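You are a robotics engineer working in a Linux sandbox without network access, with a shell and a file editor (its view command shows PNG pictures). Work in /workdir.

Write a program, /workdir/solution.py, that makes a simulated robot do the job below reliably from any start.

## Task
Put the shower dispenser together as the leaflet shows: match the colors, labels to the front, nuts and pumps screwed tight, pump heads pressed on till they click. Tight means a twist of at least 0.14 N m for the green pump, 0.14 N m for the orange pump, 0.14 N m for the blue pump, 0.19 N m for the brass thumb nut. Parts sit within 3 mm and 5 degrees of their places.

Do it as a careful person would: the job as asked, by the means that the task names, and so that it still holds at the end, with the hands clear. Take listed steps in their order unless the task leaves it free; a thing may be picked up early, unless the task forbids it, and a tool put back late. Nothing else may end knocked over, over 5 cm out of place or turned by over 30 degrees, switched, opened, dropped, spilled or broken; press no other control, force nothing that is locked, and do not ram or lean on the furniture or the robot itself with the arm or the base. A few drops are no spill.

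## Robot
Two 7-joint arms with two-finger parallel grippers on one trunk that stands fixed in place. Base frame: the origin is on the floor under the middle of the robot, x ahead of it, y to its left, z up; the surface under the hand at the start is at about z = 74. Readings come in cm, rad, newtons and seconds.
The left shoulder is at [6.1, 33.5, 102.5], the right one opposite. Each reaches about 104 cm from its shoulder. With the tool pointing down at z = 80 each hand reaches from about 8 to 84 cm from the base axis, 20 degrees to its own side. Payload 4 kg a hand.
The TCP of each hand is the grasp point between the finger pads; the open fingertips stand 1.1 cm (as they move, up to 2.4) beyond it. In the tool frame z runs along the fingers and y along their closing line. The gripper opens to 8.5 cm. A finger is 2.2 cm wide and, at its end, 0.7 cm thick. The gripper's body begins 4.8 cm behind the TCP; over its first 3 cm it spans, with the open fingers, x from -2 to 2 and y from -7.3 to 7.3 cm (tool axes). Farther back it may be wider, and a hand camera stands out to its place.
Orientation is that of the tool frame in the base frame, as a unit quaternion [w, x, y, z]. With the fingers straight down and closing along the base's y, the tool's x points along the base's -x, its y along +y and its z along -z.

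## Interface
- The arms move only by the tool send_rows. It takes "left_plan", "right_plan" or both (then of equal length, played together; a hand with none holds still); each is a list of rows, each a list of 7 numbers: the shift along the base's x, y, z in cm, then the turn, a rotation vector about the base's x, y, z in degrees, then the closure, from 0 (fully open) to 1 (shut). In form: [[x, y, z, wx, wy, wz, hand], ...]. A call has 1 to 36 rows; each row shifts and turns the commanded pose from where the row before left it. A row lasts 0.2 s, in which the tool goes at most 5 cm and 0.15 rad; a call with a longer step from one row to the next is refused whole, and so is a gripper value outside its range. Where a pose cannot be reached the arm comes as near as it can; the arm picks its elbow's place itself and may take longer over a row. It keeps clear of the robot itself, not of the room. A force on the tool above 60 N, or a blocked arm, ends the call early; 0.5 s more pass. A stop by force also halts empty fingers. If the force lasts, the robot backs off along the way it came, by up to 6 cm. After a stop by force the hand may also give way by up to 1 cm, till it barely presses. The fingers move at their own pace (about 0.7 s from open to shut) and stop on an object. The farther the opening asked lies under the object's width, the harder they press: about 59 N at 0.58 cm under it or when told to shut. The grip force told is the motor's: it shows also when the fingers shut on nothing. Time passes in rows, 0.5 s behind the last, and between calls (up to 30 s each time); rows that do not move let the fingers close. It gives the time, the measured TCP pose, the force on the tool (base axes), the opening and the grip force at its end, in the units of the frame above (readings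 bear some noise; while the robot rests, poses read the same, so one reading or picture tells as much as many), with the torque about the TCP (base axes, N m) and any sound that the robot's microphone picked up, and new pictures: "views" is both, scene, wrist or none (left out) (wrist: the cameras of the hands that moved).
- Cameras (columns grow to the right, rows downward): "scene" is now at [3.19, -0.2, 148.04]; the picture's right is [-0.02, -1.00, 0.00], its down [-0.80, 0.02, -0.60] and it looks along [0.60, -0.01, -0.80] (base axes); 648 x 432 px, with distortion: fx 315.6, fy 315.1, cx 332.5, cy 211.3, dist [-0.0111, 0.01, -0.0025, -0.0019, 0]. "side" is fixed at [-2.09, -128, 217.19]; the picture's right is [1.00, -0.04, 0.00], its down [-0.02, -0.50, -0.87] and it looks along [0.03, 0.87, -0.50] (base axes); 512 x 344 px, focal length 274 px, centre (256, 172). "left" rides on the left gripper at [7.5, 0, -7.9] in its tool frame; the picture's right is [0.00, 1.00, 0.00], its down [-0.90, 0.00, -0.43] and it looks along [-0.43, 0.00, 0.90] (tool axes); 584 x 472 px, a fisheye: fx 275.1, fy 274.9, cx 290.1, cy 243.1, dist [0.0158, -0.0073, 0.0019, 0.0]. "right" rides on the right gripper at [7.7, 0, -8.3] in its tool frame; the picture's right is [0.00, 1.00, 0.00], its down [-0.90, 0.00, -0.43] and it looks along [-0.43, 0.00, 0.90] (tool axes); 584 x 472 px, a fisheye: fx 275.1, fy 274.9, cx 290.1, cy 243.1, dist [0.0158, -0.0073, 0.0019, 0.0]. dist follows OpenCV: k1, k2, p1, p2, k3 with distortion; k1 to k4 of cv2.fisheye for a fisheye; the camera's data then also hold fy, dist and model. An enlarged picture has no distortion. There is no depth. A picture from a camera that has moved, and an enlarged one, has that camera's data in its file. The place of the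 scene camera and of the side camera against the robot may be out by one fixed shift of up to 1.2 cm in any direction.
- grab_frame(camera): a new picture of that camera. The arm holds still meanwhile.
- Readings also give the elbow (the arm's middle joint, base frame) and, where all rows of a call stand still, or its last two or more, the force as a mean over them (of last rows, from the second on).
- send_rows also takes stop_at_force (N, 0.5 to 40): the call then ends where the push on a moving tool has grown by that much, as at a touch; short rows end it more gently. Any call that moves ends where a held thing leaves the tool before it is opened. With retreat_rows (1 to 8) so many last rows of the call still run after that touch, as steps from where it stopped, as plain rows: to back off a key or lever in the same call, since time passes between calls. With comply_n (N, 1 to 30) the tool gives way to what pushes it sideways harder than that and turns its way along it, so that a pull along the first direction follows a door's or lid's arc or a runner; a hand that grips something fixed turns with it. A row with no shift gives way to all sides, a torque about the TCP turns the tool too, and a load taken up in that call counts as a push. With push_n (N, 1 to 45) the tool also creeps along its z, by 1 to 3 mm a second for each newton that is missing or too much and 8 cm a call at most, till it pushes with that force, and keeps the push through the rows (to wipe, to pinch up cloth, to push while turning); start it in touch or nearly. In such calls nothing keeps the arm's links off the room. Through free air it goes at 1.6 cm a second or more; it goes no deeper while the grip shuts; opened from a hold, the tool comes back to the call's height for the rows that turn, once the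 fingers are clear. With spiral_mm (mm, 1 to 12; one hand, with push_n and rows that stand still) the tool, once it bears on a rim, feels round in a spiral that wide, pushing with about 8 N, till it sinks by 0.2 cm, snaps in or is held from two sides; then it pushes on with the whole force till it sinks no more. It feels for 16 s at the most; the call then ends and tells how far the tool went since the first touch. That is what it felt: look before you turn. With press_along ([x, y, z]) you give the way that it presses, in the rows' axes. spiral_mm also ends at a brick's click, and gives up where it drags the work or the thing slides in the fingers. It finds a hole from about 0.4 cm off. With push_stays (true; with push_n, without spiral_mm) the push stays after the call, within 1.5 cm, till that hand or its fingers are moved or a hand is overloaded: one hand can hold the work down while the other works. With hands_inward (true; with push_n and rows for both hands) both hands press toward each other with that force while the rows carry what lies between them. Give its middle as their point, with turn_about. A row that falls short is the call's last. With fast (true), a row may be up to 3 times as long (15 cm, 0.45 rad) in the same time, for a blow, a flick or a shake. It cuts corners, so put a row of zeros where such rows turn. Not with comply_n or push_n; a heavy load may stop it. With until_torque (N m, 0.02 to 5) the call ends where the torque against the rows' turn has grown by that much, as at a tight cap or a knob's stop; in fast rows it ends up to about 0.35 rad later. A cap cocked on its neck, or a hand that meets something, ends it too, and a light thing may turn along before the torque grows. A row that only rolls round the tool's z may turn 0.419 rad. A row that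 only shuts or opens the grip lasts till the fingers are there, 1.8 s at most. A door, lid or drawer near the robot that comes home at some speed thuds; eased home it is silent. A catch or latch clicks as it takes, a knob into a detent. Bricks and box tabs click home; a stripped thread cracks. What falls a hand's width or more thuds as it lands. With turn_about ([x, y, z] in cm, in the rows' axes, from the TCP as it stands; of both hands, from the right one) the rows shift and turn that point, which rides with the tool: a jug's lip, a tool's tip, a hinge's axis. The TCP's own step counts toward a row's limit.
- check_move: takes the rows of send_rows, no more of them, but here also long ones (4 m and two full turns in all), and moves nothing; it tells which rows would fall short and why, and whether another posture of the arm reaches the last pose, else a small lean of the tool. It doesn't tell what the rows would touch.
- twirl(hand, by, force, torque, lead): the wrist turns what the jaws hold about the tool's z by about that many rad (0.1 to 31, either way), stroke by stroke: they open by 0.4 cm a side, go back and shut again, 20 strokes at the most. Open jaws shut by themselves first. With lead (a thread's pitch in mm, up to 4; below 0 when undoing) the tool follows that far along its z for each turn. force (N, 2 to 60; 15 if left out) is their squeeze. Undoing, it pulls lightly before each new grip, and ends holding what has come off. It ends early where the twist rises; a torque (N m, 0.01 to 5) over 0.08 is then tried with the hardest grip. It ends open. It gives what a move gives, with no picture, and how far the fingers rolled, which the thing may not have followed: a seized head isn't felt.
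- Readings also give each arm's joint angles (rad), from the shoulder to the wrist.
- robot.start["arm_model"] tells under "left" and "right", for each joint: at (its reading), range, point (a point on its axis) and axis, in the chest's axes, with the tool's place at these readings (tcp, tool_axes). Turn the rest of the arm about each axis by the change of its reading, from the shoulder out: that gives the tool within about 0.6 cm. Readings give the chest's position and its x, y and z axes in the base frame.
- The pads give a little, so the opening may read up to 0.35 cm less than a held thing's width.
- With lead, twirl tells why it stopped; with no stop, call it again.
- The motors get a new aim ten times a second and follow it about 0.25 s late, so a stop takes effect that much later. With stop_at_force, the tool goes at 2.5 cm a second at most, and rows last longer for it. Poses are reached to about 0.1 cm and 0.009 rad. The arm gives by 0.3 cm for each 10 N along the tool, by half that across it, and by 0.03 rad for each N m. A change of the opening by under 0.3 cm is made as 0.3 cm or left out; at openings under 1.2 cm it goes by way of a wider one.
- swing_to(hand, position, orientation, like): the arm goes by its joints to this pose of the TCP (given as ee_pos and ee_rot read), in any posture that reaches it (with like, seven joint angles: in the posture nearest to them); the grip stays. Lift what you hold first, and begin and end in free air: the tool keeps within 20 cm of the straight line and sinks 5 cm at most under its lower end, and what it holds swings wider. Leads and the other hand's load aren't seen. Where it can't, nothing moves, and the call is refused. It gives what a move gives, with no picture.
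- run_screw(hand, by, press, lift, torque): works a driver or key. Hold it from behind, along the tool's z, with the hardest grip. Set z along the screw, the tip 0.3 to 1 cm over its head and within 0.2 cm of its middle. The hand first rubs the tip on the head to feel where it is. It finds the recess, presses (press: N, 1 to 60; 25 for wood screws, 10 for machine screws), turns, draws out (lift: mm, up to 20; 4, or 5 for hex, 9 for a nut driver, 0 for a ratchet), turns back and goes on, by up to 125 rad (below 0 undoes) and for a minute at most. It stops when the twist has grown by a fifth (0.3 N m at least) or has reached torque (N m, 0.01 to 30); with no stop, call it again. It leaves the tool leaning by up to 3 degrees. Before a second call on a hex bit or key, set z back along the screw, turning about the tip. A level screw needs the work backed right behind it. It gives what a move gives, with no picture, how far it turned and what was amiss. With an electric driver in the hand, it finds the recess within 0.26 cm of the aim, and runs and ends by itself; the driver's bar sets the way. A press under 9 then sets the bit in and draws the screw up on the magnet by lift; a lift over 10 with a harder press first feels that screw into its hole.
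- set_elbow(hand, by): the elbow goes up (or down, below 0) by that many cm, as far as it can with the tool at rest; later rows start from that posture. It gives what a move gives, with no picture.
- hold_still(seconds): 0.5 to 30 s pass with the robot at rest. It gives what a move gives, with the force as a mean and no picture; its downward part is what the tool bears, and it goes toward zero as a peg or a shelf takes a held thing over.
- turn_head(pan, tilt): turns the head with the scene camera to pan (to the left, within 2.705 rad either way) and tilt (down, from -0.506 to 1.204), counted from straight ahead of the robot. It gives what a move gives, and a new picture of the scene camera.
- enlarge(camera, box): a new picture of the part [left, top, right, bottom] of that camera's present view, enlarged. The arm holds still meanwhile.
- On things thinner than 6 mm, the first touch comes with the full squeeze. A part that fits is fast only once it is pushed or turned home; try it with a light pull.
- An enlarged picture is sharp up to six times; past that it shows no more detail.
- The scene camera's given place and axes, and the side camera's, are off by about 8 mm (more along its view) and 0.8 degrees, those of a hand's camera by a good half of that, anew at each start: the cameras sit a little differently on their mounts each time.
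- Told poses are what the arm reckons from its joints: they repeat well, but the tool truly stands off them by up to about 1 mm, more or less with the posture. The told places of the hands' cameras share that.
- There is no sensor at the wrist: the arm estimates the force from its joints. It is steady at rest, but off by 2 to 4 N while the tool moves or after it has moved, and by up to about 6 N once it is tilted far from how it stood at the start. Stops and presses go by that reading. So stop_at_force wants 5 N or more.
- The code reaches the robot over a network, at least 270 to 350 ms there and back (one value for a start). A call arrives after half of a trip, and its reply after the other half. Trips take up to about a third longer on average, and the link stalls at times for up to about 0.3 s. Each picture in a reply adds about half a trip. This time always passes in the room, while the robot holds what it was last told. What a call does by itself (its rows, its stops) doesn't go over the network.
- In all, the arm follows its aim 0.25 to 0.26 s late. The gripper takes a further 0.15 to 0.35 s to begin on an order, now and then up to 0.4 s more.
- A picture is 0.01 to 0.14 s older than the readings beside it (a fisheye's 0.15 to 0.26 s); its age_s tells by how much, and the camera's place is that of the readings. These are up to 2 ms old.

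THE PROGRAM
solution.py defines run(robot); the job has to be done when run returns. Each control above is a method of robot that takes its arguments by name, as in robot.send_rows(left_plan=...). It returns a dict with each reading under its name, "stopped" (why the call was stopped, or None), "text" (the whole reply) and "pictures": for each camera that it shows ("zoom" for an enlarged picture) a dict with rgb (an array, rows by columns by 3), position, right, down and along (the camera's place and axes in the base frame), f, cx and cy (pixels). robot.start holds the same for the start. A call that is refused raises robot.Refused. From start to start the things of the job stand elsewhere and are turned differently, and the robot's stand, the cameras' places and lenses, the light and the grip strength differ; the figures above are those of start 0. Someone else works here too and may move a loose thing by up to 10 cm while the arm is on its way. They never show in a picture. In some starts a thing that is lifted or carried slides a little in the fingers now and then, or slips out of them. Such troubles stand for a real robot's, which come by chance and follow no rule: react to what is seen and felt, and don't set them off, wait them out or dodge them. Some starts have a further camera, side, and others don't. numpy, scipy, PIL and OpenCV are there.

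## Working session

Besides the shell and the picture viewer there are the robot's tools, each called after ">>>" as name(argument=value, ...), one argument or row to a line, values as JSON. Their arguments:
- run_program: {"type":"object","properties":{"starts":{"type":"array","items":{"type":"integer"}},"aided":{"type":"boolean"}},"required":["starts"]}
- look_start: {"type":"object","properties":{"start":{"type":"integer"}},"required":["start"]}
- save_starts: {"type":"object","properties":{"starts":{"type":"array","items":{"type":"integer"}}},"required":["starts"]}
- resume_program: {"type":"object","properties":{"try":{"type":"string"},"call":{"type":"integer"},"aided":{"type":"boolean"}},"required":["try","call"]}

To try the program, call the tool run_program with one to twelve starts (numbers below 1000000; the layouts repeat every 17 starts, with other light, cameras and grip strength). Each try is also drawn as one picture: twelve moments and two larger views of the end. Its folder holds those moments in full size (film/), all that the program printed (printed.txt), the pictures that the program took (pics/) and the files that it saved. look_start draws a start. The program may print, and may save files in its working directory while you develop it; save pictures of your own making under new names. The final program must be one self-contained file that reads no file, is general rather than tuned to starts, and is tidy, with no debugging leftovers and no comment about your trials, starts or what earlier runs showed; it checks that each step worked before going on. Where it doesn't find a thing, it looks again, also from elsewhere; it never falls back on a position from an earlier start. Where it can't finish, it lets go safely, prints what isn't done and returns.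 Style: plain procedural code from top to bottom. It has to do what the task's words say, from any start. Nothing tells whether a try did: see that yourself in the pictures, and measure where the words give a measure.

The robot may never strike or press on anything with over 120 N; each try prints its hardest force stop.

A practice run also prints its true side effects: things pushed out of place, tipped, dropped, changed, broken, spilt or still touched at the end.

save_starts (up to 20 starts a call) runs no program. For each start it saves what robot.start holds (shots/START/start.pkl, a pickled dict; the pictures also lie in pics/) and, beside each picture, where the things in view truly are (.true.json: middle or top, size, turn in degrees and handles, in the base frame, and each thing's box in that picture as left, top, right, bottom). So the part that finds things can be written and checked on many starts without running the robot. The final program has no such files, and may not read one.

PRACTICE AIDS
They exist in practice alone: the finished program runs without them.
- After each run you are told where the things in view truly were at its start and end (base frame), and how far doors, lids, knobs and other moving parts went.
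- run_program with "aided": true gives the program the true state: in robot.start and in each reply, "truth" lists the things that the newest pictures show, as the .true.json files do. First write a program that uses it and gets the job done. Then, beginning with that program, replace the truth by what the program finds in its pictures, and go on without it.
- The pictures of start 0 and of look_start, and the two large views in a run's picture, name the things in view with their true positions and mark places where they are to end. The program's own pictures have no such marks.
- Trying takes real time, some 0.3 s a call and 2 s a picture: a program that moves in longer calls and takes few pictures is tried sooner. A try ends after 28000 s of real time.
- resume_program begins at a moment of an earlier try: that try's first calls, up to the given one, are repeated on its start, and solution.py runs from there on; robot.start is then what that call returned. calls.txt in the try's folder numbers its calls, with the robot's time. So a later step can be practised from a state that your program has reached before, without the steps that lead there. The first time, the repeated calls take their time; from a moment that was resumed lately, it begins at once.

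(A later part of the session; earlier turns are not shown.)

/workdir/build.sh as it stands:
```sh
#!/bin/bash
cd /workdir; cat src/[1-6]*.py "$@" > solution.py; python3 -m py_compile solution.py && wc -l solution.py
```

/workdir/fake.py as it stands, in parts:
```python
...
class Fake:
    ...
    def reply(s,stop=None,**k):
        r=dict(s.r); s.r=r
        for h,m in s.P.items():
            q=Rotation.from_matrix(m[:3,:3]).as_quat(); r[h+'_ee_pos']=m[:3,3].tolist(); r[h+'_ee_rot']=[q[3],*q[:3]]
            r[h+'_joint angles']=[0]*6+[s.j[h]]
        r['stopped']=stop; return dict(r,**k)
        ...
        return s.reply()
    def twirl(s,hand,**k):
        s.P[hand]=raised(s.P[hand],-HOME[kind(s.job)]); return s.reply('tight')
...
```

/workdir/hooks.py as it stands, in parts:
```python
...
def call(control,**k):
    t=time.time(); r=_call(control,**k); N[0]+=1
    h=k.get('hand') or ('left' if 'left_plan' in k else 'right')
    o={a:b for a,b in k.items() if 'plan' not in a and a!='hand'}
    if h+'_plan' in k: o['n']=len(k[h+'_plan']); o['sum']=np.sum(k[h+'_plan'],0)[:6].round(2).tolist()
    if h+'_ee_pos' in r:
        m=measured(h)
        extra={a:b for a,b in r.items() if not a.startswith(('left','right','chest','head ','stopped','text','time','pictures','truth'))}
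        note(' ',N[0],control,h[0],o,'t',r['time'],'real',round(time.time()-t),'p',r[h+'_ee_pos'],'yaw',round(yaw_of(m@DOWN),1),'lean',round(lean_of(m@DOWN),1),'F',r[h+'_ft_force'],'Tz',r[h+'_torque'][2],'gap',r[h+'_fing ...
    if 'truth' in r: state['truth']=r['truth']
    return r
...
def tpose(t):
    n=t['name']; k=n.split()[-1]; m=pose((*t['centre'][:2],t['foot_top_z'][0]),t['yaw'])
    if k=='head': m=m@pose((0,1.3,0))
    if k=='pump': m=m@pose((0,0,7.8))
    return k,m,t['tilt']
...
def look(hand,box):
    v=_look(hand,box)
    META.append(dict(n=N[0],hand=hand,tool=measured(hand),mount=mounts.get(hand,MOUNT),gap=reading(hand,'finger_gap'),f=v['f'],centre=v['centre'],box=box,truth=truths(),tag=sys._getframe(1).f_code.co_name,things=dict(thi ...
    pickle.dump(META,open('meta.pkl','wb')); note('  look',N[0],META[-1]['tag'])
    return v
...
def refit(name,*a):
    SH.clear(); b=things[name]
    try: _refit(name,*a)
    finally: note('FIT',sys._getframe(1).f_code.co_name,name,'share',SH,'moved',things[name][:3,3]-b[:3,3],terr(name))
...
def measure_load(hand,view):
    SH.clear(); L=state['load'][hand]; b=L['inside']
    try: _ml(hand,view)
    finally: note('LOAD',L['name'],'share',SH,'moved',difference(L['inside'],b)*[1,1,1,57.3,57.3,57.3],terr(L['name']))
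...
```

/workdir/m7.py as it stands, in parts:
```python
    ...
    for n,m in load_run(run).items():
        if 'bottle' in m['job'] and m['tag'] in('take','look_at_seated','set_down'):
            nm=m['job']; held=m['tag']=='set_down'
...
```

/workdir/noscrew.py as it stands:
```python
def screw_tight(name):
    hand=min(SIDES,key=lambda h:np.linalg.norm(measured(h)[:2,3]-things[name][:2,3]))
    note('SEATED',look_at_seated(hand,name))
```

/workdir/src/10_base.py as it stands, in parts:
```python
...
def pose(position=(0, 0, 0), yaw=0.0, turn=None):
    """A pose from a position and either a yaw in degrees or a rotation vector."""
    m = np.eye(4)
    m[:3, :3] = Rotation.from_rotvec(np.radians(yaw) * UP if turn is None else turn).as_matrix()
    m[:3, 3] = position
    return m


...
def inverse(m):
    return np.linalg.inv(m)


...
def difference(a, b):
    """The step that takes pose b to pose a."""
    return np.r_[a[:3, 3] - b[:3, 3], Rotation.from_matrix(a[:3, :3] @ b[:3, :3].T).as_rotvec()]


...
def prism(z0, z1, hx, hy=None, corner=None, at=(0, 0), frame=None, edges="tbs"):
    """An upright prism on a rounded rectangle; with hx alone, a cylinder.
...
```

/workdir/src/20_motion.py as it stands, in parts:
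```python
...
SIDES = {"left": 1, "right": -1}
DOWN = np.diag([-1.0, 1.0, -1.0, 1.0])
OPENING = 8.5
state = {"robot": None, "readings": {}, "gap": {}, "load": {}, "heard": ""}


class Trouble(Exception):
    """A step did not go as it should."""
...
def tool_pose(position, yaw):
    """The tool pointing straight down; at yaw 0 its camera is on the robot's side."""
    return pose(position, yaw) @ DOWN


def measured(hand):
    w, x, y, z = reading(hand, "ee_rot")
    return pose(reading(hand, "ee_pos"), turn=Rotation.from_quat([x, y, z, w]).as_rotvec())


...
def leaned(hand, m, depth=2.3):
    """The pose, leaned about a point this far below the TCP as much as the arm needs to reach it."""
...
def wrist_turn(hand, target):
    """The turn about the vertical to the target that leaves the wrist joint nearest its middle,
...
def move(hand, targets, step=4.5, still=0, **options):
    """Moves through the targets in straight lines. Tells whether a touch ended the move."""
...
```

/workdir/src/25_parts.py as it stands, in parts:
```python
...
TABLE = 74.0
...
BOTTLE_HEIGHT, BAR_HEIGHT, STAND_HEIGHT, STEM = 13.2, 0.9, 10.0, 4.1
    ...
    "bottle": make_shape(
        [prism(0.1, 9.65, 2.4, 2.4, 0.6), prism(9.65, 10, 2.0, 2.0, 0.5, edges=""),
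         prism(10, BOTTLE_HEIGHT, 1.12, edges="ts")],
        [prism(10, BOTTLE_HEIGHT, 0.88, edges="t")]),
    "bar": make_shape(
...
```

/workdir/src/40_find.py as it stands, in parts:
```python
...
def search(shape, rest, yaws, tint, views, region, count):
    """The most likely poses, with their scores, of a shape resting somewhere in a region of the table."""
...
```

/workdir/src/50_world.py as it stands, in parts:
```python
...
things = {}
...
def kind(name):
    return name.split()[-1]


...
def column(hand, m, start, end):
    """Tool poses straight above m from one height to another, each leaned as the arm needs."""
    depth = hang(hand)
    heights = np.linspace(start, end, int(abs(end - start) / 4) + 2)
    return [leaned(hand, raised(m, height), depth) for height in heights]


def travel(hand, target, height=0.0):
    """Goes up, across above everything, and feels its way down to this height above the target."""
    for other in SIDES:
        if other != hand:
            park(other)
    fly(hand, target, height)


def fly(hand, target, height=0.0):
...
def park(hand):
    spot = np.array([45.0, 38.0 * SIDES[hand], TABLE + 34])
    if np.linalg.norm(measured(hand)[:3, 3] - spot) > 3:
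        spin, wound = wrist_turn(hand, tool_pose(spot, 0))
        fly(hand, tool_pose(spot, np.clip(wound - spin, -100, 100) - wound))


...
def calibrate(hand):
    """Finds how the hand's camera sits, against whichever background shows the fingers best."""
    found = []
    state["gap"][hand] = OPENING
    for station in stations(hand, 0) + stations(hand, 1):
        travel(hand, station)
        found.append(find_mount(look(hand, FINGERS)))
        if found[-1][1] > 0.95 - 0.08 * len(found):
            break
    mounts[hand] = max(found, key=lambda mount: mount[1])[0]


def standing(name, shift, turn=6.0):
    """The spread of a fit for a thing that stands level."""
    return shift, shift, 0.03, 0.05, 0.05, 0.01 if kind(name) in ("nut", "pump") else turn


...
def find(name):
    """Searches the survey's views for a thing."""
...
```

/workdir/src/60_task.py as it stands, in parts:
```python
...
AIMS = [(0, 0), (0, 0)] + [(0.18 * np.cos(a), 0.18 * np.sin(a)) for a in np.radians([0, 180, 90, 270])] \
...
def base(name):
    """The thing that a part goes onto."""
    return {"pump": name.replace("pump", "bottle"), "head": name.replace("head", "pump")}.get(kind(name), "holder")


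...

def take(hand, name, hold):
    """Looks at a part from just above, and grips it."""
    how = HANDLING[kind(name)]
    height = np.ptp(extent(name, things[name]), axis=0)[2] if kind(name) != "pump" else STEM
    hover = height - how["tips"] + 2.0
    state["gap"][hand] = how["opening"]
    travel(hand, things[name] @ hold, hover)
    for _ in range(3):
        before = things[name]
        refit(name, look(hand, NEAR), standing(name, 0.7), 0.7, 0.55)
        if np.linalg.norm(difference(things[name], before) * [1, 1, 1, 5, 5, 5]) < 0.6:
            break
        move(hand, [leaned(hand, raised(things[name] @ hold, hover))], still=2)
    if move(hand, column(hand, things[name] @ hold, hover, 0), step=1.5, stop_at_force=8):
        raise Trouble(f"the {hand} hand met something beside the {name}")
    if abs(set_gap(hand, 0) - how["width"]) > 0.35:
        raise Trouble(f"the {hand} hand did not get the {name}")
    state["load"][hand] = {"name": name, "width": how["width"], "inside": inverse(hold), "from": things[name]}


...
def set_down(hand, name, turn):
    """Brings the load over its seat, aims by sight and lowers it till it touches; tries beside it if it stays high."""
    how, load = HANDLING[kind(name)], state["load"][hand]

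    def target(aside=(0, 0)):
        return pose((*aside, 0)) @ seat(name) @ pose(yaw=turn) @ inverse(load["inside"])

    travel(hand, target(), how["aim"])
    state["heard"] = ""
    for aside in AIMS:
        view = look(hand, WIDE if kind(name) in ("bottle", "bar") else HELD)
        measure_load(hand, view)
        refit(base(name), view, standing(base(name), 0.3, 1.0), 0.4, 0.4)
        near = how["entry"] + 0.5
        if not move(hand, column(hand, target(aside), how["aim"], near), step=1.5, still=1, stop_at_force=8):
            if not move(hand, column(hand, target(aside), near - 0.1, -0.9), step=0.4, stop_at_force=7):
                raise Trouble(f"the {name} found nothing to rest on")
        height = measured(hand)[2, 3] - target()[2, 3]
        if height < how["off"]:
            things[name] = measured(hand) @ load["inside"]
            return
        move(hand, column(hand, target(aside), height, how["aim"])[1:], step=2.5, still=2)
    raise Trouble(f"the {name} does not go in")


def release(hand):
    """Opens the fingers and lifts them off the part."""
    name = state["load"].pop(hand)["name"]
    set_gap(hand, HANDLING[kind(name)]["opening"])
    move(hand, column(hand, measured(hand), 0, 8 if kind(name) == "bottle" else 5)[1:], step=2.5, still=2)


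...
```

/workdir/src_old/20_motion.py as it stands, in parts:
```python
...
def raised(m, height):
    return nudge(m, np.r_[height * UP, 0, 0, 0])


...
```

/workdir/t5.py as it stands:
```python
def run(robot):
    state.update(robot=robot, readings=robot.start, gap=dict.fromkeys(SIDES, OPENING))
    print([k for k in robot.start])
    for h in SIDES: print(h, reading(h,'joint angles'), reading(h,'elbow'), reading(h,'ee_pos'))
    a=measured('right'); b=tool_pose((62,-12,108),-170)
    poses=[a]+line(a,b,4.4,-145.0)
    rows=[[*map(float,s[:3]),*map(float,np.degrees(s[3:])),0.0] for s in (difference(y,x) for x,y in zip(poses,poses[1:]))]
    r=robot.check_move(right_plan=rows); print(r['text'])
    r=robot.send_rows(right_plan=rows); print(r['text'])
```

View /workdir/pics/a1.png

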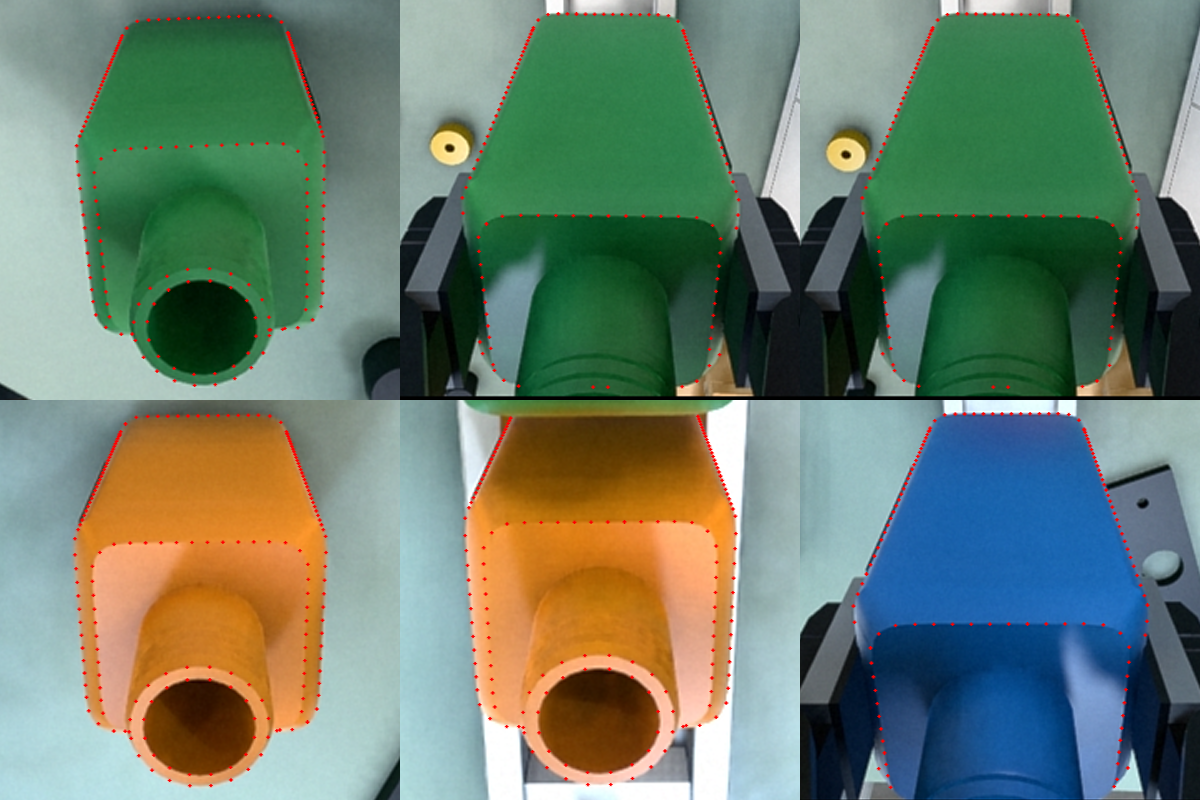

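```bash
cd /workdir; python3 - <<'EOF'
def sub(f,a,b):
    s=open(f).read(); assert a in s,(f,a); open(f,'w').write(s.replace(a,b))
sub('src/25_parts.py','''        [prism(0.1, 9.65, 2.4, 2.4, 0.6), prism(9.65, 10, 2.0, 2.0, 0.5, edges=""),
         prism(10, BOTTLE_HEIGHT, 1.12, edges="ts")],
        [prism(10, BOTTLE_HEIGHT, 0.88, edges="t")]),''','''        [prism(0.22, 9.35, 2.4, 2.4, 0.7, edges="rbs"), prism(9.35, 10, 2.01, 2.01, 0.6, edges="t"),
         prism(10, 12, 1.18, edges="s"), prism(12, BOTTLE_HEIGHT, 1.11, edges="ts")],
        [prism(10, BOTTLE_HEIGHT, 0.89, edges="t")]),''')
sub('src/50_world.py','''    spot = np.array([45.0, 38.0 * SIDES[hand], TABLE + 34])
    if np.linalg.norm(measured(hand)[:3, 3] - spot) > 3:
        spin, wound = wrist_turn(hand, tool_pose(spot, 0))
        fly(hand, tool_pose(spot, np.clip(wound - spin, -100, 100) - wound))
''','''    """Takes the hand out of the way, into an easy posture with every joint far from its ends."""
    spot, here = tool_pose((52, 36 * SIDES[hand], TABLE + 34), 180), measured(hand)
    if np.linalg.norm(difference(spot, here)) > 0.5:
        move(hand, column(hand, here, 0, max(spot[2, 3] - here[2, 3], 0)))
        try:
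            call("swing_to", hand=hand, position=spot[:3, 3].tolist(), orientation=[0, 1, 0, 0], like=POSTURE)
        except Trouble:
            fly(hand, spot)
''')
sub('src/20_motion.py','OPENING = 8.5\n','OPENING = 8.5\nPOSTURE = [0, 0.4, 0, 1.4, 0, 1.34, 0]\n')
sub('src/50_world.py','0.95 - 0.08 * len(found)','0.85 - 0.07 * len(found)')
sub('src/60_task.py','''AIMS = [(0, 0), (0, 0)] + [(0.18 * np.cos(a), 0.18 * np.sin(a)) for a in np.radians([0, 180, 90, 270])] \\
    + [(0.3 * np.cos(a), 0.3 * np.sin(a)) for a in np.radians([45, 225, 135, 315])]
''','''AIMS = [[(0, 0), (0.15, 0), (-0.15, 0), (0, 0.15), (0, -0.15)],
        [(0, 0), (0.15, 0.15), (-0.15, -0.15), (0.15, -0.15), (-0.15, 0.15)],
        [(0, 0), (0.3, 0), (-0.3, 0), (0, 0.3), (0, -0.3)]]
''')
sub('src/60_task.py','''    state["load"][hand] = {"name": name, "width": how["width"], "inside": inverse(hold), "from": things[name]}
''','''    inside = inverse(measured(hand)) @ things[name]
    state["load"][hand] = {"name": name, "width": how["width"], "inside": squared(inside, hold), "from": things[name]}
''')
sub('src/60_task.py','''def take(hand, name, hold):''','''def squared(inside, hold):
    """A part's pose in the tool frame once the pads have centred it and set it flat between them."""
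    slip = inside @ hold
    swing = Rotation.from_matrix(slip[:3, :3]).as_rotvec() * [0, 1, 0]
    return pose(slip[:3, 3] * [1, 0, 1], turn=swing) @ inverse(hold)


def take(hand, name, hold):''')
s=open('src/60_task.py').read()
a=s.index('    travel(hand, target(), how["aim"])'); b=s.index('def release')
s=s[:a]+'''    lookout = (-7.5, 0) if name == "bar" else (0, 0)
    travel(hand, target(lookout), how["aim"])
    state["heard"] = ""
    for aims in AIMS:
        view = look(hand, WIDE if kind(name) in ("bottle", "bar") else HELD)
        measure_load(hand, view)
        refit(base(name), view, standing(base(name), 0.3, 1.0), 0.4, 0.4)
        height = how["entry"] + 0.5
        blocked = move(hand, column(hand, target(), how["aim"], height), step=1.5, still=1, stop_at_force=8)
        for aside in aims:
            if not blocked and not move(hand, column(hand, target(aside), height, -0.9), step=0.3, stop_at_force=7):
                raise Trouble(f"the {name} found nothing to rest on")
            height = measured(hand)[2, 3] - target()[2, 3]
            if height < how["off"]:
                things[name] = measured(hand) @ load["inside"]
                return
            move(hand, [raised(measured(hand), 0.6)], still=1)
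            height, blocked = height + 0.6, False
        move(hand, column(hand, target(), height, how["aim"]) + [leaned(hand, raised(target(lookout), how["aim"]))], still=2)
    raise Trouble(f"the {name} does not go in")


'''+s[b:]
open('src/60_task.py','w').write(s)
sub('hooks.py',"""'j7',r[h+'_joint angles'][6]""","""'j',np.array(r[h+'_joint angles']),('SHORT '+r['text'][r['text'].find('out of reach'):][:150].replace('\\n',' ')) if 'out of reach' in r['text'] else ''""")
sub('hooks.py',"""('left','right','chest','head ','stopped'""","""('left','right','chest','head ','stopped'""")
sub('hooks.py',"""    if k=='head': m=m@pose((0,1.3,0))""","""    if k=='head': m=m@pose((0,1.3,0))""")
sub('fake.py','''    def twirl(s''','''    def swing_to(s,hand,position,orientation,like):
        s.P[hand]=tool_pose(position,180); s.j[hand]=0; s.t+=4; return s.reply()
    def twirl(s''')
EOF
python3 fake.py 0 13 && ./build.sh hooks.py noscrew.py
```

```text
The dispenser is together.
0 cpu 12 t 543 pics 53 {'slack': (np.float64(1.0), 'blue head'), 'room': (np.float64(0.4), 'blue pump/blue bottle'), 'j7': (144, 'orange head')} 
     gbo:r0 obo:l0 bbo:l0 bba:l0 fnu:l0 snu:r8 gpu:r0 opu:r0 bpu:r0 ghe:l0 ohe:r0 bhe:r0
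The dispenser is together.
13 cpu 12 t 563 pics 54 {'slack': (np.float64(0.4), 'blue bottle'), 'room': (np.float64(0.2), 'bar/orange bottle'), 'j7': (178, 'orange head')} 
     gbo:r0 obo:l0 bbo:l0 bba:l0 fnu:r0 snu:r0 gpu:r0 opu:r0 bpu:r0 ghe:r0 ohe:r0 bhe:r0
1259 solution.py
```

>>> run_program(
  starts=[17,18,25,30],
  aided=true,
)

```text
start 17: the program ran to its end; ended at 877 s after 322 calls; force stops 0; side effects: none; picture: runs/012_start17/film.png
truly, at the start (base frame, cm): dispenser holder middle [58.2, 4.0, 80.6], turned 93.0 degrees; green shampoo bottle middle [48.0, -1.1, 80.6], turned 38.0 degrees; orange conditioner bottle middle [57.6, 27.9, 80.6], turned 136.0 degrees; blue body wash bottle middle [68.0, 29.8, 80.6], turned 103.0 degrees; lock bar middle [44.9, 27.4, 74.4], turned 113.0 degrees; green pump middle [67.9, -37.6, 82.1], turned -92.0 degrees; pump head middle [42.9, -12.4, 74.9], turned -62.0 degrees; orange pump middle [68.2, -27.2, 82.1], turned -92.0 degrees; pump head middle [47.3, -30.3, 74.9], turned -86.0 degrees; blue pump middle [68.0, -32.4, 82.1], turned -92.0 degrees; pump head middle [47.4, -36.0, 74.9], turned -86.0 degrees; brass thumb nut middle [49.0, -13.2, 74.7], turned -20.0 degrees; brass thumb nut middle [41.6, -20.5, 74.7], turned -107.0 degrees; shower dispenser leaflet middle [80.2, 1.2, 87.3], turned -92.0 degrees; pump drying stand middle [68.0, -32.4, 79.0], turned -92.0 degrees
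truly, at the end (base frame, cm): dispenser holder middle [58.2, 4.0, 80.6], turned 93.0 degrees; green shampoo bottle middle [58.6, -2.1, 81.4], turned 93.0 degrees; orange conditioner bottle middle [58.3, 4.1, 81.4], turned 93.0 degrees; blue body wash bottle middle [57.9, 10.1, 81.4], turned 93.0 degrees; lock bar middle [58.2, 4.0, 85.6], turned 93.0 degrees; green pump middle [58.6, -2.1, 85.4], turned 56.0 degrees; pump head middle [47.6, -8.9, 74.9], turned -33.0 degrees; orange pump middle [58.3, 4.1, 85.4], turned -102.0 degrees; pump head middle [47.3, -30.3, 74.9], turned -86.0 degrees; blue pump middle [57.9, 10.1, 85.5], turned -26.0 degrees; pump head middle [47.4, -36.0, 74.9], turned -86.0 degrees; brass thumb nut middle [57.6, 15.2, 87.4], turned -30.0 degrees; brass thumb nut middle [58.9, -7.2, 87.4], turned -43.0 degrees; pump drying stand middle [68.0, -32.4, 79.0], turned -92.0 degrees
Trying again: the green head did not click.
Trying again: the green head did not click.
Trying again: the green head did not click.
Trying again: the green head did not click.
Not done: green head, orange head, blue head

start 18: the program ran to its end; ended at 768 s after 279 calls; force stops 0; side effects: none; picture: runs/012_start18/film.png
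truly, at the start (base frame, cm): dispenser holder middle [53.8, -1.6, 80.6], turned -164.0 degrees; green shampoo bottle middle [63.8, 15.3, 80.6], turned -117.0 degrees; orange conditioner bottle middle [55.5, 11.7, 80.6], turned -57.0 degrees; blue body wash bottle middle [65.4, 32.8, 80.6], turned 20.0 degrees; lock bar middle [43.4, 23.4, 74.4], turned 75.0 degrees; green pump middle [64.9, -35.8, 82.1], turned -82.0 degrees; pump head middle [41.5, -15.1, 74.9], turned -55.0 degrees; orange pump middle [63.5, -25.5, 82.1], turned -82.0 degrees; pump head middle [53.8, -26.0, 74.9], turned 49.0 degrees; blue pump middle [64.2, -30.6, 82.1], turned -82.0 degrees; pump head middle [55.0, -33.4, 74.9], turned -26.0 degrees; brass thumb nut middle [44.3, -26.3, 74.7], turned 42.0 degrees; brass thumb nut middle [46.4, -33.5, 74.7], turned -84.0 degrees; pump drying stand middle [64.2, -30.6, 79.0], turned -82.0 degrees; shower dispenser leaflet middle [80.4, -5.0, 87.3], turned -90.0 degrees
truly, at the end (base frame, cm): dispenser holder middle [53.8, -1.7, 80.6], turned -164.0 degrees; green shampoo bottle middle [59.7, 0.0, 81.4], turned -164.0 degrees; orange conditioner bottle middle [53.7, -1.7, 81.4], turned -163.0 degrees; blue body wash bottle middle [47.9, -3.3, 81.4], turned -164.0 degrees; lock bar middle [53.8, -1.6, 85.6], turned 16.0 degrees; green pump middle [59.7, 0.0, 85.4], turned -5.0 degrees; pump head middle [41.5, -15.1, 74.9], turned -55.0 degrees; orange pump middle [53.7, -1.7, 85.4], turned -160.0 degrees; pump head middle [59.4, 1.2, 91.2], turned -164.0 degrees; blue pump middle [47.9, -3.3, 85.4], turned -51.0 degrees; pump head middle [20.4, 2.3, 5.5], turned 19.0 degrees; brass thumb nut middle [43.0, -4.8, 87.4], turned 58.0 degrees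; brass thumb nut middle [64.5, 1.5, 87.4], turned -52.0 degrees; pump drying stand middle [64.2, -30.6, 79.0], turned -82.0 degrees
Trying again: the orange head found nothing to rest on.
Trying again: the orange head did not click.
Trying again: the orange head slipped out of the right hand.
Trying again: could not find the orange head.
Not done: orange head, blue head

start 25: the program ran to its end; ended at 793 s after 306 calls; force stops 0; side effects: none; picture: runs/012_start25/film.png
truly, at the start (base frame, cm): dispenser holder middle [61.4, -2.1, 80.6], turned -85.0 degrees; green shampoo bottle middle [63.5, 28.6, 80.6], turned 63.0 degrees; orange conditioner bottle middle [45.8, -5.4, 80.6], turned -70.0 degrees; blue body wash bottle middle [80.3, 33.0, 80.6], turned 84.0 degrees; lock bar middle [49.2, 24.2, 74.4], turned -91.0 degrees; green pump middle [64.9, -37.5, 82.1], turned -84.0 degrees; pump head middle [49.4, -12.8, 74.9], turned -56.0 degrees; orange pump middle [63.9, -27.1, 82.1], turned -84.0 degrees; pump head middle [52.5, -24.1, 74.9], turned -121.0 degrees; blue pump middle [64.4, -32.3, 82.1], turned -84.0 degrees; pump head middle [44.2, -37.7, 74.9], turned -54.0 degrees; brass thumb nut middle [45.1, -22.5, 74.7], turned 160.0 degrees; brass thumb nut middle [38.6, -29.2, 74.7], turned -81.0 degrees; pump drying stand middle [64.4, -32.3, 79.0], turned -84.0 degrees; shower dispenser leaflet middle [78.7, 5.4, 87.3], turned -88.0 degrees
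truly, at the end (base frame, cm): dispenser holder middle [61.4, -2.1, 80.6], turned -85.0 degrees; green shampoo bottle middle [60.8, 4.0, 81.4], turned -85.0 degrees; orange conditioner bottle middle [61.4, -2.1, 81.4], turned -85.0 degrees; blue body wash bottle middle [62.0, -8.4, 81.4], turned -85.0 degrees; lock bar middle [61.5, -2.1, 85.6], turned -85.0 degrees; green pump middle [60.8, 4.0, 85.4], turned 56.0 degrees; pump head middle [60.1, -2.2, 91.2], turned -85.0 degrees; orange pump middle [61.4, -2.1, 85.4], turned -95.0 degrees; pump head middle [60.7, -8.5, 91.2], turned -85.0 degrees; blue pump middle [62.0, -8.4, 85.4], turned -3.0 degrees; pump head middle [59.5, 3.9, 91.2], turned -85.0 degrees; brass thumb nut middle [62.5, -13.3, 87.4], turned -149.0 degrees; brass thumb nut middle [60.4, 9.0, 87.4], turned -15.0 degrees; pump drying stand middle [64.4, -32.3, 79.0], turned -84.0 degrees
Trying again: the green head did not click.
Trying again: the blue head found nothing to rest on.
The dispenser is together.

start 30: the program ran to its end; ended at 363 s after 122 calls; force stops 0; side effects: none; picture: runs/012_start30/film.png
truly, at the start (base frame, cm): dispenser holder middle [54.8, -8.4, 80.6], turned -93.0 degrees; green shampoo bottle middle [65.6, -13.0, 80.6], turned 58.0 degrees; orange conditioner bottle middle [54.9, 16.7, 80.6], turned -44.0 degrees; blue body wash bottle middle [74.5, 24.7, 80.6], turned 97.0 degrees; lock bar middle [45.6, -6.8, 74.4], turned -89.0 degrees; green pump middle [66.5, -49.0, 82.1], turned -89.0 degrees; pump head middle [52.8, -27.3, 74.9], turned -99.0 degrees; orange pump middle [66.4, -38.6, 82.1], turned -89.0 degrees; pump head middle [56.1, -34.6, 74.9], turned 94.0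 degrees; blue pump middle [66.4, -43.8, 82.1], turned -89.0 degrees; pump head middle [56.9, -44.6, 74.9], turned 125.0 degrees; brass thumb nut middle [44.1, -29.9, 74.7], turned -58.0 degrees; brass thumb nut middle [49.4, -40.7, 74.7], turned -116.0 degrees; pump drying stand middle [66.4, -43.8, 79.0], turned -89.0 degrees
truly, at the end (base frame, cm): dispenser holder middle [54.8, -8.4, 80.6], turned -93.0 degrees; green shampoo bottle middle [55.1, -2.2, 81.4], turned -92.0 degrees; orange conditioner bottle middle [43.7, 2.6, 77.3], turned -25.0 degrees; blue body wash bottle middle [74.5, 24.7, 80.6], turned 97.0 degrees; lock bar middle [45.6, -6.9, 74.4], turned -88.0 degrees; green pump middle [66.5, -49.0, 82.1], turned -89.0 degrees; pump head middle [52.8, -27.3, 74.9], turned -99.0 degrees; orange pump middle [66.4, -38.6, 82.1], turned -89.0 degrees; pump head middle [56.1, -34.6, 74.9], turned 94.0 degrees; blue pump middle [66.4, -43.8, 82.1], turned -89.0 degrees; pump head middle [56.9, -44.6, 74.9], turned 125.0 degrees; brass thumb nut middle [44.1, -29.9, 74.7], turned -58.0 degrees; brass thumb nut middle [49.4, -40.7, 74.7], turned -116.0 degrees; pump drying stand middle [66.4, -43.8, 79.0], turned -89.0 degrees
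Trying again: the orange bottle slipped out of the left hand.
Trying again: the orange bottle is not where it should be.
Trying again: found no label on the orange bottle.
Trying again: the orange bottle is not where it should be.
Not done: orange bottle, blue bottle, bar, first nut, second nut, green pump, orange pump, blue pump, green head, orange head, blue head
```

```bash
cd /workdir/runs; for s in 17 18; do echo == $s; grep -E "^(FIT|LOAD|DOWN|TROUBLE|CRASH|SEATED)" 012_start$s/log.txt | sed 's/look_at_seated/seated/; s/set_down/down/; s/, /,/g' | cut -c1-150 | sed -n '/take bar/,$p' | head -62; done
```

```text
== 17
FIT take bar share [0.97] moved [0.03,-0.06,0.03] err [0.0,0.04,0.01] yaw 0.4 lean 0.0/0
LOAD bar share [0.93] moved [-0.0,-0.0,-0.03,-0.01,-0.0,0.05] err [-0.03,0.01,-0.03] yaw 0.0 lean 0.1/0
FIT down holder share [0.88] moved [0.0,-0.02,-0.0] err [0.07,0.01,-0.1] yaw 0.3 lean 0.0/0
DOWN bar [0.01,-0.05,0.12]
FIT seated bar share [0.95] moved [0.01,-0.03,-0.01] err [-0.01,0.04,0.01] yaw -0.5 lean 0.5/0
FIT take first nut share [0.93] moved [-0.07,-0.02,0.0] err [-0.0,0.03,-0.01] yaw 0.0 lean 0.0/0
LOAD first nut share [0.95] moved [0.01,0.0,-0.06,0.02,-0.83,-0.0] err [-0.02,-0.01,0.06] yaw 0.0 lean 0.8/0
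FIT down holder share [0.9] moved [-0.0,-0.0,-0.0] err [0.06,0.01,-0.1] yaw 0.1 lean 0.0/0
DOWN first nut [-0.0,-0.02,0.13]
FIT seated first nut share [0.95] moved [0.01,0.02,0.06] err [-0.02,0.03,0.09] yaw 0.0 lean 0.1/0
SEATED 0.79
FIT take second nut share [0.99] moved [-0.03,0.0,0.01] err [0.04,0.06,-0.01] yaw -0.0 lean 0.0/0
LOAD second nut share [0.92] moved [-0.02,0.0,-0.04,0.01,-0.54,0.0] err [-0.03,0.1,0.02] yaw -0.0 lean 0.7/0
FIT down holder share [0.93] moved [0.05,-0.01,0.0] err [0.11,0.01,-0.1] yaw 0.4 lean 0.0/0
DOWN second nut [-0.06,0.05,0.1]
FIT seated second nut share [0.95] moved [0.02,-0.03,0.05] err [0.0,0.01,0.05] yaw -0.0 lean 0.5/0
SEATED 0.75
FIT take green pump share [0.84] moved [0.02,0.03,-0.0] err [-0.06,-0.0,-0.0] yaw -0.0 lean 0.0/0
LOAD green pump share [0.61,0.58,0.66,0.65,0.58,0.49,0.57,0.43,0.34] moved [0.01,0.02,-0.04,-0.16,-0.59,0.01] err [-0.02,0.04,0.02] yaw -0.0 lean 0.5/
FIT down green bottle share [0.9] moved [-0.0,0.03,0.0] err [0.0,0.07,-0.0] yaw -0.7 lean 0.2/0
DOWN green pump [-0.07,0.02,0.07]
FIT seated green pump share [0.8] moved [-0.03,0.1,-0.02] err [0.01,0.05,0.05] yaw -0.0 lean 0.2/0
SEATED 0.95
FIT take orange pump share [0.79] moved [0.04,0.13,0.0] err [-0.03,0.09,-0.01] yaw 0.0 lean 0.0/0
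LOAD orange pump share [0.73,0.65,0.57,0.56,0.36,0.5,0.46,0.36,0.48] moved [-0.19,0.01,-0.01,0.08,5.05,-0.0] err [-0.07,-0.1,-0.28] yaw -0.0 lean 5.1/
FIT down orange bottle share [0.91] moved [0.01,-0.0,0.0] err [0.06,-0.03,0.01] yaw 0.7 lean 0.3/0
DOWN orange pump [0.04,0.06,-0.17]
FIT seated orange pump share [0.63] moved [0.03,0.11,0.12] err [0.0,0.0,-0.04] yaw -0.0 lean 0.3/0
SEATED 0.85
FIT take blue pump share [0.71] moved [0.1,0.08,-0.0] err [0.07,0.04,-0.01] yaw 0.0 lean 0.0/0
LOAD blue pump share [0.61,0.67,0.49,0.61,0.4,0.38,0.4,0.28,0.45] moved [-0.16,0.01,-0.03,0.01,5.28,0.0] err [-0.02,-0.08,-0.15] yaw -0.0 lean 7.0/2
FIT down blue bottle share [0.96] moved [-0.0,-0.07,0.0] err [0.1,-0.04,0.03] yaw -0.7 lean 0.2/0
DOWN blue pump [0.06,0.21,-0.18]
FIT seated blue pump share [0.67] moved [-0.01,-0.07,0.25] err [0.01,0.14,0.1] yaw -0.0 lean 1.1/0
SEATED 0.97
FIT take green head share [0.78] moved [0.02,0.01,-0.01] err [0.06,0.08,-0.02] yaw 0.2 lean 0.0/0
LOAD green head share [0.86] moved [-0.13,-0.0,0.15,-0.02,-0.02,-0.76] err [-0.1,-0.01,-0.18] yaw -0.0 lean 0.2/0
FIT down green pump share [0.7] moved [0.09,-0.04,-0.0] err [0.1,0.01,0.05] yaw -0.0 lean 0.2/0
DOWN green head [0.04,-0.0,0.13]
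TROUBLE the green head did not click
FIT take green head share [0.8] moved [-0.0,0.03,-0.01] err [-0.0,0.02,0.01] yaw -0.3 lean 0.0/0
LOAD green head share [0.58,0.43,0.54,0.25,0.29,0.53,0.31,0.36,0.31] moved [-0.16,-0.01,-0.12,0.01,-2.99,1.11] err [-0.13,0.01,0.11] yaw -17.8 lean 3.
FIT down green pump share [0.54] moved [0.1,-0.01,-0.0] err [0.1,0.01,0.04] yaw -0.0 lean 0.2/0
DOWN green head [0.04,-0.05,0.15]
TROUBLE the green head did not click
FIT take green head share [0.63] moved [0.04,-0.02,-0.01] err [-0.01,0.02,0.01] yaw -12.0 lean 0.0/0
LOAD green head share [0.62,0.62,0.63,0.63,0.22,0.65,0.25,0.21,0.31] moved [-0.23,-0.01,0.25,0.09,-0.41,1.72] err [-0.24,0.02,-0.22] yaw -13.7 lean 0.
FIT down green pump share [0.58] moved [0.02,-0.01,0.0] err [0.02,-0.01,0.05] yaw -0.0 lean 0.2/0
DOWN green head [0.08,-0.04,0.03]
TROUBLE the green head did not click
FIT take green head share [0.77] moved [0.05,0.03,-0.01] err [-0.06,0.09,0.01] yaw 0.4 lean 0.0/0
LOAD green head share [0.9] moved [-0.15,-0.0,0.19,-0.03,-0.03,-0.39] err [-0.1,-0.01,-0.21] yaw 0.5 lean 0.2/0
FIT down green pump share [0.78] moved [-0.01,-0.0,0.0] err [0.11,-0.01,0.05] yaw -0.0 lean 0.2/0
DOWN green head [0.07,-0.08,0.13]
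TROUBLE the green head did not click
== 18
FIT take bar share [0.96] moved [-0.01,-0.04,0.03] err [0.1,0.09,0.02] yaw 0.3 lean 0.0/0
LOAD bar share [0.88] moved [0.04,-0.01,-0.06,-0.02,-0.04,-0.2] err [0.07,0.05,0.1] yaw 0.2 lean 0.3/0
FIT down holder share [0.85] moved [-0.01,0.03,0.0] err [0.11,0.04,-0.09] yaw 0.4 lean 0.0/0
DOWN bar [0.01,-0.02,0.17]
FIT seated bar share [0.91] moved [0.02,0.0,-0.03] err [0.14,0.12,0.04] yaw 0.3 lean 0.2/0
FIT take first nut share [0.88] moved [-0.08,0.03,0.01] err [-0.04,-0.03,0.01] yaw 0.0 lean 0.0/0
LOAD first nut share [0.97] moved [0.01,0.0,-0.07,-0.02,-0.59,-0.0] err [-0.0,-0.05,0.09] yaw -0.0 lean 0.5/0
FIT down holder share [0.84] moved [-0.12,-0.14,-0.01] err [-0.01,-0.11,-0.1] yaw 0.4 lean 0.0/0
DOWN first nut [0.01,0.01,0.15]
FIT seated first nut share [0.92] moved [0.02,0.01,0.08] err [0.06,-0.02,0.13] yaw 0.0 lean 0.1/0
SEATED 0.83
FIT take second nut share [0.94] moved [-0.05,-0.01,0.01] err [-0.04,-0.08,0.01] yaw 0.0 lean 0.0/0
LOAD second nut share [0.96] moved [-0.01,0.0,-0.03,0.02,-0.5,-0.0] err [0.04,0.0,0.06] yaw -0.0 lean 0.9/0
FIT down holder share [0.86] moved [0.01,-0.01,-0.01] err [0.0,-0.12,-0.1] yaw 0.1 lean 0.0/0
DOWN second nut [-0.01,-0.0,0.14]
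FIT seated second nut share [0.85] moved [0.09,-0.01,0.14] err [0.13,-0.03,0.18] yaw 0.0 lean 0.4/0
SEATED 0.88
FIT take green pump share [0.86] moved [-0.02,-0.03,0.0] err [0.01,-0.01,-0.01] yaw -0.0 lean 0.0/0
LOAD green pump share [0.65,0.6,0.7,0.7,0.38,0.5,0.51,0.39,0.36] moved [-0.08,-0.02,0.05,-0.17,-0.4,0.0] err [-0.08,-0.01,-0.1] yaw 0.0 lean 0.4/0
FIT down green bottle share [0.95] moved [-0.1,-0.08,0.0] err [0.04,0.06,-0.01] yaw 0.1 lean 0.4/0
DOWN green pump [0.01,0.12,-0.04]
FIT seated green pump share [0.74] moved [0.02,-0.02,0.02] err [0.0,-0.07,-0.03] yaw 0.0 lean 0.3/0
SEATED 0.88
FIT take orange pump share [0.79] moved [0.03,-0.02,0.0] err [0.02,0.02,-0.0] yaw 0.0 lean 0.0/0
LOAD orange pump share [0.67,0.64,0.72,0.65,0.66,0.65,0.57,0.44,0.34] moved [0.04,0.01,-0.12,0.14,-3.08,-0.01] err [0.02,-0.0,0.14] yaw 0.0 lean 3.1/0
FIT down orange bottle share [0.92] moved [0.05,-0.04,0.0] err [0.04,0.04,0.09] yaw 0.8 lean 0.2/0
DOWN orange pump [0.02,0.03,0.06]
FIT seated orange pump share [0.79] moved [0.06,0.06,0.06] err [0.19,0.09,0.2] yaw -0.0 lean 0.3/0
SEATED 1.01
FIT take blue pump share [0.74] moved [-0.01,-0.02,0.0] err [0.0,-0.04,-0.01] yaw 0.0 lean 0.0/0
LOAD blue pump share [0.63,0.62,0.7,0.71,0.64,0.52,0.62,0.39,0.38] moved [-0.1,-0.01,0.12,-0.08,-0.47,0.0] err [-0.08,-0.06,-0.12] yaw -0.0 lean 0.2/0
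FIT down blue bottle share [0.95] moved [-0.07,-0.07,0.0] err [-0.06,-0.04,0.05] yaw 0.9 lean 0.2/0
DOWN blue pump [0.04,-0.05,-0.17]
FIT seated blue pump share [0.74] moved [0.1,0.07,0.17] err [0.02,-0.03,0.05] yaw -0.0 lean 0.4/0
SEATED 0.9
FIT take green head share [0.85] moved [0.05,-0.07,-0.01] err [0.04,-0.05,-0.0] yaw -0.4 lean 0.0/0
LOAD green head share [0.72,0.74,0.61,0.73,0.75,0.74,0.29,0.3,0.74] moved [-0.11,0.0,0.15,0.03,0.94,-0.12] err [-0.02,0.18,-0.1] yaw 0.1 lean 0.8/0
FIT down green pump share [0.58] moved [0.0,0.06,0.0] err [0.0,-0.01,-0.03] yaw 0.0 lean 0.3/0
DOWN green head [0.12,0.01,-0.04]
FIT seated green head share [0.84] moved [-0.22,-0.08,-0.08] err [-0.08,0.16,-0.15] yaw 0.0 lean 0.3/0
FIT take orange head share [0.82] moved [-0.03,0.02,-0.01] err [-0.01,-0.02,0.01] yaw -0.4 lean 0.0/0
LOAD orange head share [0.86] moved [-0.12,0.01,0.13,0.01,-0.02,-0.08] err [0.1,-0.14,-0.09] yaw 0.0 lean 0.2/0
FIT down orange pump share [0.7] moved [-0.19,0.04,-0.0] err [0.0,0.13,0.2] yaw -0.0 lean 0.3/0
TROUBLE the orange head found nothing to rest on
FIT take orange head share [0.84] moved [0.03,0.03,-0.01] err [-0.01,0.02,0.01] yaw -0.3 lean 0.0/0
LOAD orange head share [0.91] moved [-0.12,0.0,0.14,0.03,-0.12,-0.1] err [0.03,-0.14,-0.07] yaw 0.5 lean 0.4/0
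FIT down orange pump share [0.72] moved [-0.04,-0.01,-0.0] err [-0.04,0.12,0.2] yaw -0.0 lean 0.3/0
DOWN orange head [0.07,0.07,0.05]
TROUBLE the orange head did not click
```

```bash
cd /workdir/runs; grep -v SURVEY 012_start17/log.txt | sed -n '/INSTALL green head/,/TROUBLE/p' | sed 's/, /,/g; s/send_rows//; s/ j \[.*\] *STOP/ STOP/' | cut -c1-200 | head -24; echo; grep -v SURVEY 012_start18/log.txt | sed -n '/INSTALL orange head/,$p' | sed 's/, /,/g; s/send_rows//; s/ j \[[^]]*\]//' | cut -c1-200 | sed -n '8,14p;'; python3 - <<'EOF'
import re,collections
for s in (17,25):
    T=collections.defaultdict(lambda:[0,0,0]); t0=0; tot=0
    for l in open(f'/workdir/runs/012_start{s}/log.txt'):
        m=re.match(r'\s+(\d+) (\w+) (\w) (\{.*?\}) t ([\d.]+) real (\d+)',l)
        if m:
            k=m[2]+(' force' if 'stop_at' in m[4] else '')+(' held' if float(re.search(r'gap [\d.]+ ([\d.]+)',l)[1])>10 else '')
            T[k][0]+=1; T[k][1]+=float(m[5])-t0; T[k][2]+=int(m[6]); t0=float(m[5])
    print(s,{k:[round(x) for x in v] for k,v in T.items()}, sum(v[2] for v in T.values()))
EOF
```

```text
INSTALL green head
PLAN green head left pitch 0.0 (0,0)
  164  r {'n': 5,'sum': [-0.32,-0.27,13.1,6.45,-7.64,0.0]} t 425.6 real 4 p [57.66,10.31,107.91] yaw -102.0 lean 10.1 F [-1.7,-1.3,1.4] Tz -0.1 gap 4.59 0.1 j [0.69,0.88,-0.18,0.41,0.22,1.7,0.61]   
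  165 swing_to r {'position': [52.0,-36.0,108.0],'orientation': [0,1,0,0],'like': [0,0.4,0,1.4,0,1.34,0]} t 428.9 real 6 p [51.99,-36.03,108.02] yaw 179.7 lean 0.2 F [2.0,1.4,-0.3] Tz -0.13 gap 4.59 0
  166  l {'n': 24,'sum': [-7.94,-47.7,-12.13,0.16,0.04,-151.16]} t 434.6 real 15 p [44.02,-11.69,95.78] yaw 28.8 lean 0.0 F [-1.5,-0.8,-0.1] Tz 0.06 gap 3.84 0.0 j [0.6,0.81,-0.61,1.05,0.44,1.4,1.51] 
  167  l {'stop_at_force': 10,'n': 6,'sum': [0.06,-0.04,-15.58,0.0,-0.0,-0.1]} t 442.1 real 20 p [44.12,-11.75,80.19] yaw 28.8 lean 0.0 F [-0.5,-0.4,-1.5] Tz 0.01 gap 3.84 0.0 j [0.6,0.97,-0.55,1.26,0
  look 168 take
FIT take green head share [0.78] moved [0.02,0.01,-0.01] err [0.06,0.08,-0.02] yaw 0.2 lean 0.0/0
  169  l {'stop_at_force': 8,'n': 4,'sum': [-0.02,0.04,-3.49,0.0,-0.0,-0.66]} t 445.1 real 6 p [44.03,-11.65,76.74] yaw 27.9 lean 0.1 F [1.6,1.1,-0.6] Tz 0.03 gap 3.84 0.1 j [0.61,1.02,-0.53,1.28,0.54
  170  l {'n': 1,'sum': [0.0,0.0,0.0,0.0,0.0,0.0]} t 446.8 real 5 p [44.05,-11.65,76.79] yaw 28.0 lean 0.0 F [1.6,1.3,-0.2] Tz 0.03 gap 2.36 48.7 j [0.61,1.02,-0.53,1.28,0.54,0.98,1.43]   
  171  l {'n': 28,'sum': [14.49,9.6,20.12,-0.0,-0.0,155.39]} t 453.2 real 31 p [58.56,-2.0,96.77] yaw -176.8 lean 0.2 F [2.0,-1.4,2.0] Tz -0.1 gap 2.36 48.5 j [0.58,0.86,-0.01,0.78,0.01,1.5,-0.64]   
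  look 172 set_down
LOAD green head share [0.86] moved [-0.13,-0.0,0.15,-0.02,-0.02,-0.76] err [-0.1,-0.01,-0.18] yaw -0.0 lean 0.2/0
FIT set_down green pump share [0.7] moved [0.09,-0.04,-0.0] err [0.1,0.01,0.05] yaw -0.0 lean 0.2/0
  173  l {'stop_at_force': 8,'n': 4,'sum': [0.2,-0.08,-1.87,-0.09,-0.13,-0.55]} t 456.0 real 16 p [58.76,-2.09,94.94] yaw -177.3 lean 0.2 F [-0.8,0.7,1.4] Tz 0.07 gap 2.36 48.4 j [0.58,0.87,-0.01,0.82
  174  l {'stop_at_force': 7,'n': 7,'sum': [-0.0,0.01,-1.79,-0.09,-0.13,-0.1]} t 458.2 real 13 p [58.8,-2.08,94.18] yaw -177.3 lean 0.0 F [0.2,-0.2,1.5] Tz 0.03 gap 2.36 48.7 STOP stopped in row 7 (le
DOWN green head [0.04,-0.0,0.13]
  175  l {'n': 3,'sum': [0.0,0.0,-0.48,0.0,0.0,0.0]} t 459.7 real 10 p [58.8,-2.1,94.18] yaw -177.4 lean 0.4 F [-0.8,1.1,7.3] Tz 0.0 gap 2.36 48.5 j [0.58,0.87,-0.01,0.85,0.01,1.42,-0.64]   
  176  l {'n': 3,'sum': [0.0,0.0,-0.6,0.0,0.0,0.0]} t 461.2 real 10 p [58.84,-2.1,94.18] yaw -177.3 lean 0.7 F [-2.5,2.1,14.4] Tz -0.03 gap 2.36 48.8 j [0.58,0.87,-0.01,0.85,0.01,1.41,-0.64]   
  177  l {'n': 3,'sum': [0.0,0.0,-0.6,0.0,0.0,0.0]} t 462.6 real 10 p [59.05,-2.13,93.52] yaw -177.3 lean 0.8 F [5.0,-0.9,6.5] Tz 0.02 gap 2.36 48.4 j [0.58,0.87,-0.01,0.87,0.01,1.39,-0.64]   
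  178  l {'n': 3,'sum': [0.0,0.0,-0.6,0.0,0.0,0.0]} t 464.1 real 10 p [59.17,-2.15,93.34] yaw -177.3 lean 1.3 F [4.9,1.0,17.2] Tz -0.03 gap 2.36 49.4 j [0.58,0.87,-0.01,0.87,0.01,1.38,-0.64]   
  179  l {'n': 3,'sum': [0.0,0.0,-0.6,0.0,0.0,0.0]} t 465.6 real 9 p [59.26,-2.18,93.3] yaw -177.3 lean 1.5 F [4.0,1.9,24.1] Tz -0.01 gap 2.36 49.4 j [0.58,0.87,-0.01,0.88,0.01,1.37,-0.64]   
  180  l {'n': 3,'sum': [0.0,0.0,-0.6,0.0,0.0,0.0]} t 467.1 real 11 p [59.33,-2.18,92.96] yaw -177.4 lean 1.9 F [2.3,1.8,26.5] Tz 0.03 gap 2.36 48.6 j [0.58,0.87,-0.01,0.89,0.01,1.35,-0.64]   
  181  l {'n': 3,'sum': [0.0,0.0,-0.6,0.0,0.0,0.0]} t 468.5 real 9 p [59.39,-2.23,92.77] yaw -177.3 lean 2.2 F [1.6,2.0,30.1] Tz 0.08 gap 2.36 49.0 j [0.58,0.87,-0.01,0.9,0.01,1.34,-0.64]   

  180  r {'n': 1,'sum': [0.0,0.0,0.0,0.0,0.0,0.0]} t 472.6 real 5 p [55.55,-32.28,76.79] yaw 63.8 lean 0.5 F [-0.4,-0.5,1.7] Tz 0.05 gap 2.36 52.7   
  181  r {'n': 36,'sum': [-1.59,30.7,20.24,-0.02,0.0,222.34]} t 480.7 real 32 p [54.1,-1.64,97.0] yaw -74.0 lean 0.5 F [0.8,-1.7,-0.2] Tz -0.04 gap 2.36 53.1   
  182  r {'n': 1,'sum': [0.0,0.0,0.0,0.0,0.0,0.0]} t 481.8 real 4 p [54.1,-1.66,97.02] yaw -74.1 lean 0.6 F [0.7,-1.8,-0.4] Tz -0.04 gap 2.36 52.5   
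  look 183 set_down
LOAD orange head share [0.86] moved [-0.12,0.01,0.13,0.01,-0.02,-0.08] err [0.1,-0.14,-0.09] yaw 0.0 lean 0.2/0
FIT set_down orange pump share [0.7] moved [-0.19,0.04,-0.0] err [0.0,0.13,0.2] yaw -0.0 lean 0.3/0
  184  r {'stop_at_force': 8,'n': 4,'sum': [-0.36,0.24,-2.01,-0.03,0.24,0.08]} t 484.5 real 9 p [53.68,-1.39,94.94] yaw -74.2 lean 0.5 F [-0.1,-0.9,1.4] Tz -0.21 gap 2.36 52.7   
17 {'send_rows': [90, 336, 798], 'swing_to': [20, 95, 225], 'send_rows force': [26, 109, 256], 'send_rows held': [77, 176, 839], 'send_rows force held': [44, 160, 656]} 2774
25 {'send_rows': [85, 309, 721], 'swing_to': [14, 67, 162], 'send_rows force': [28, 119, 279], 'send_rows held': [64, 140, 648], 'send_rows force held': [49, 157, 659]} 2469
```

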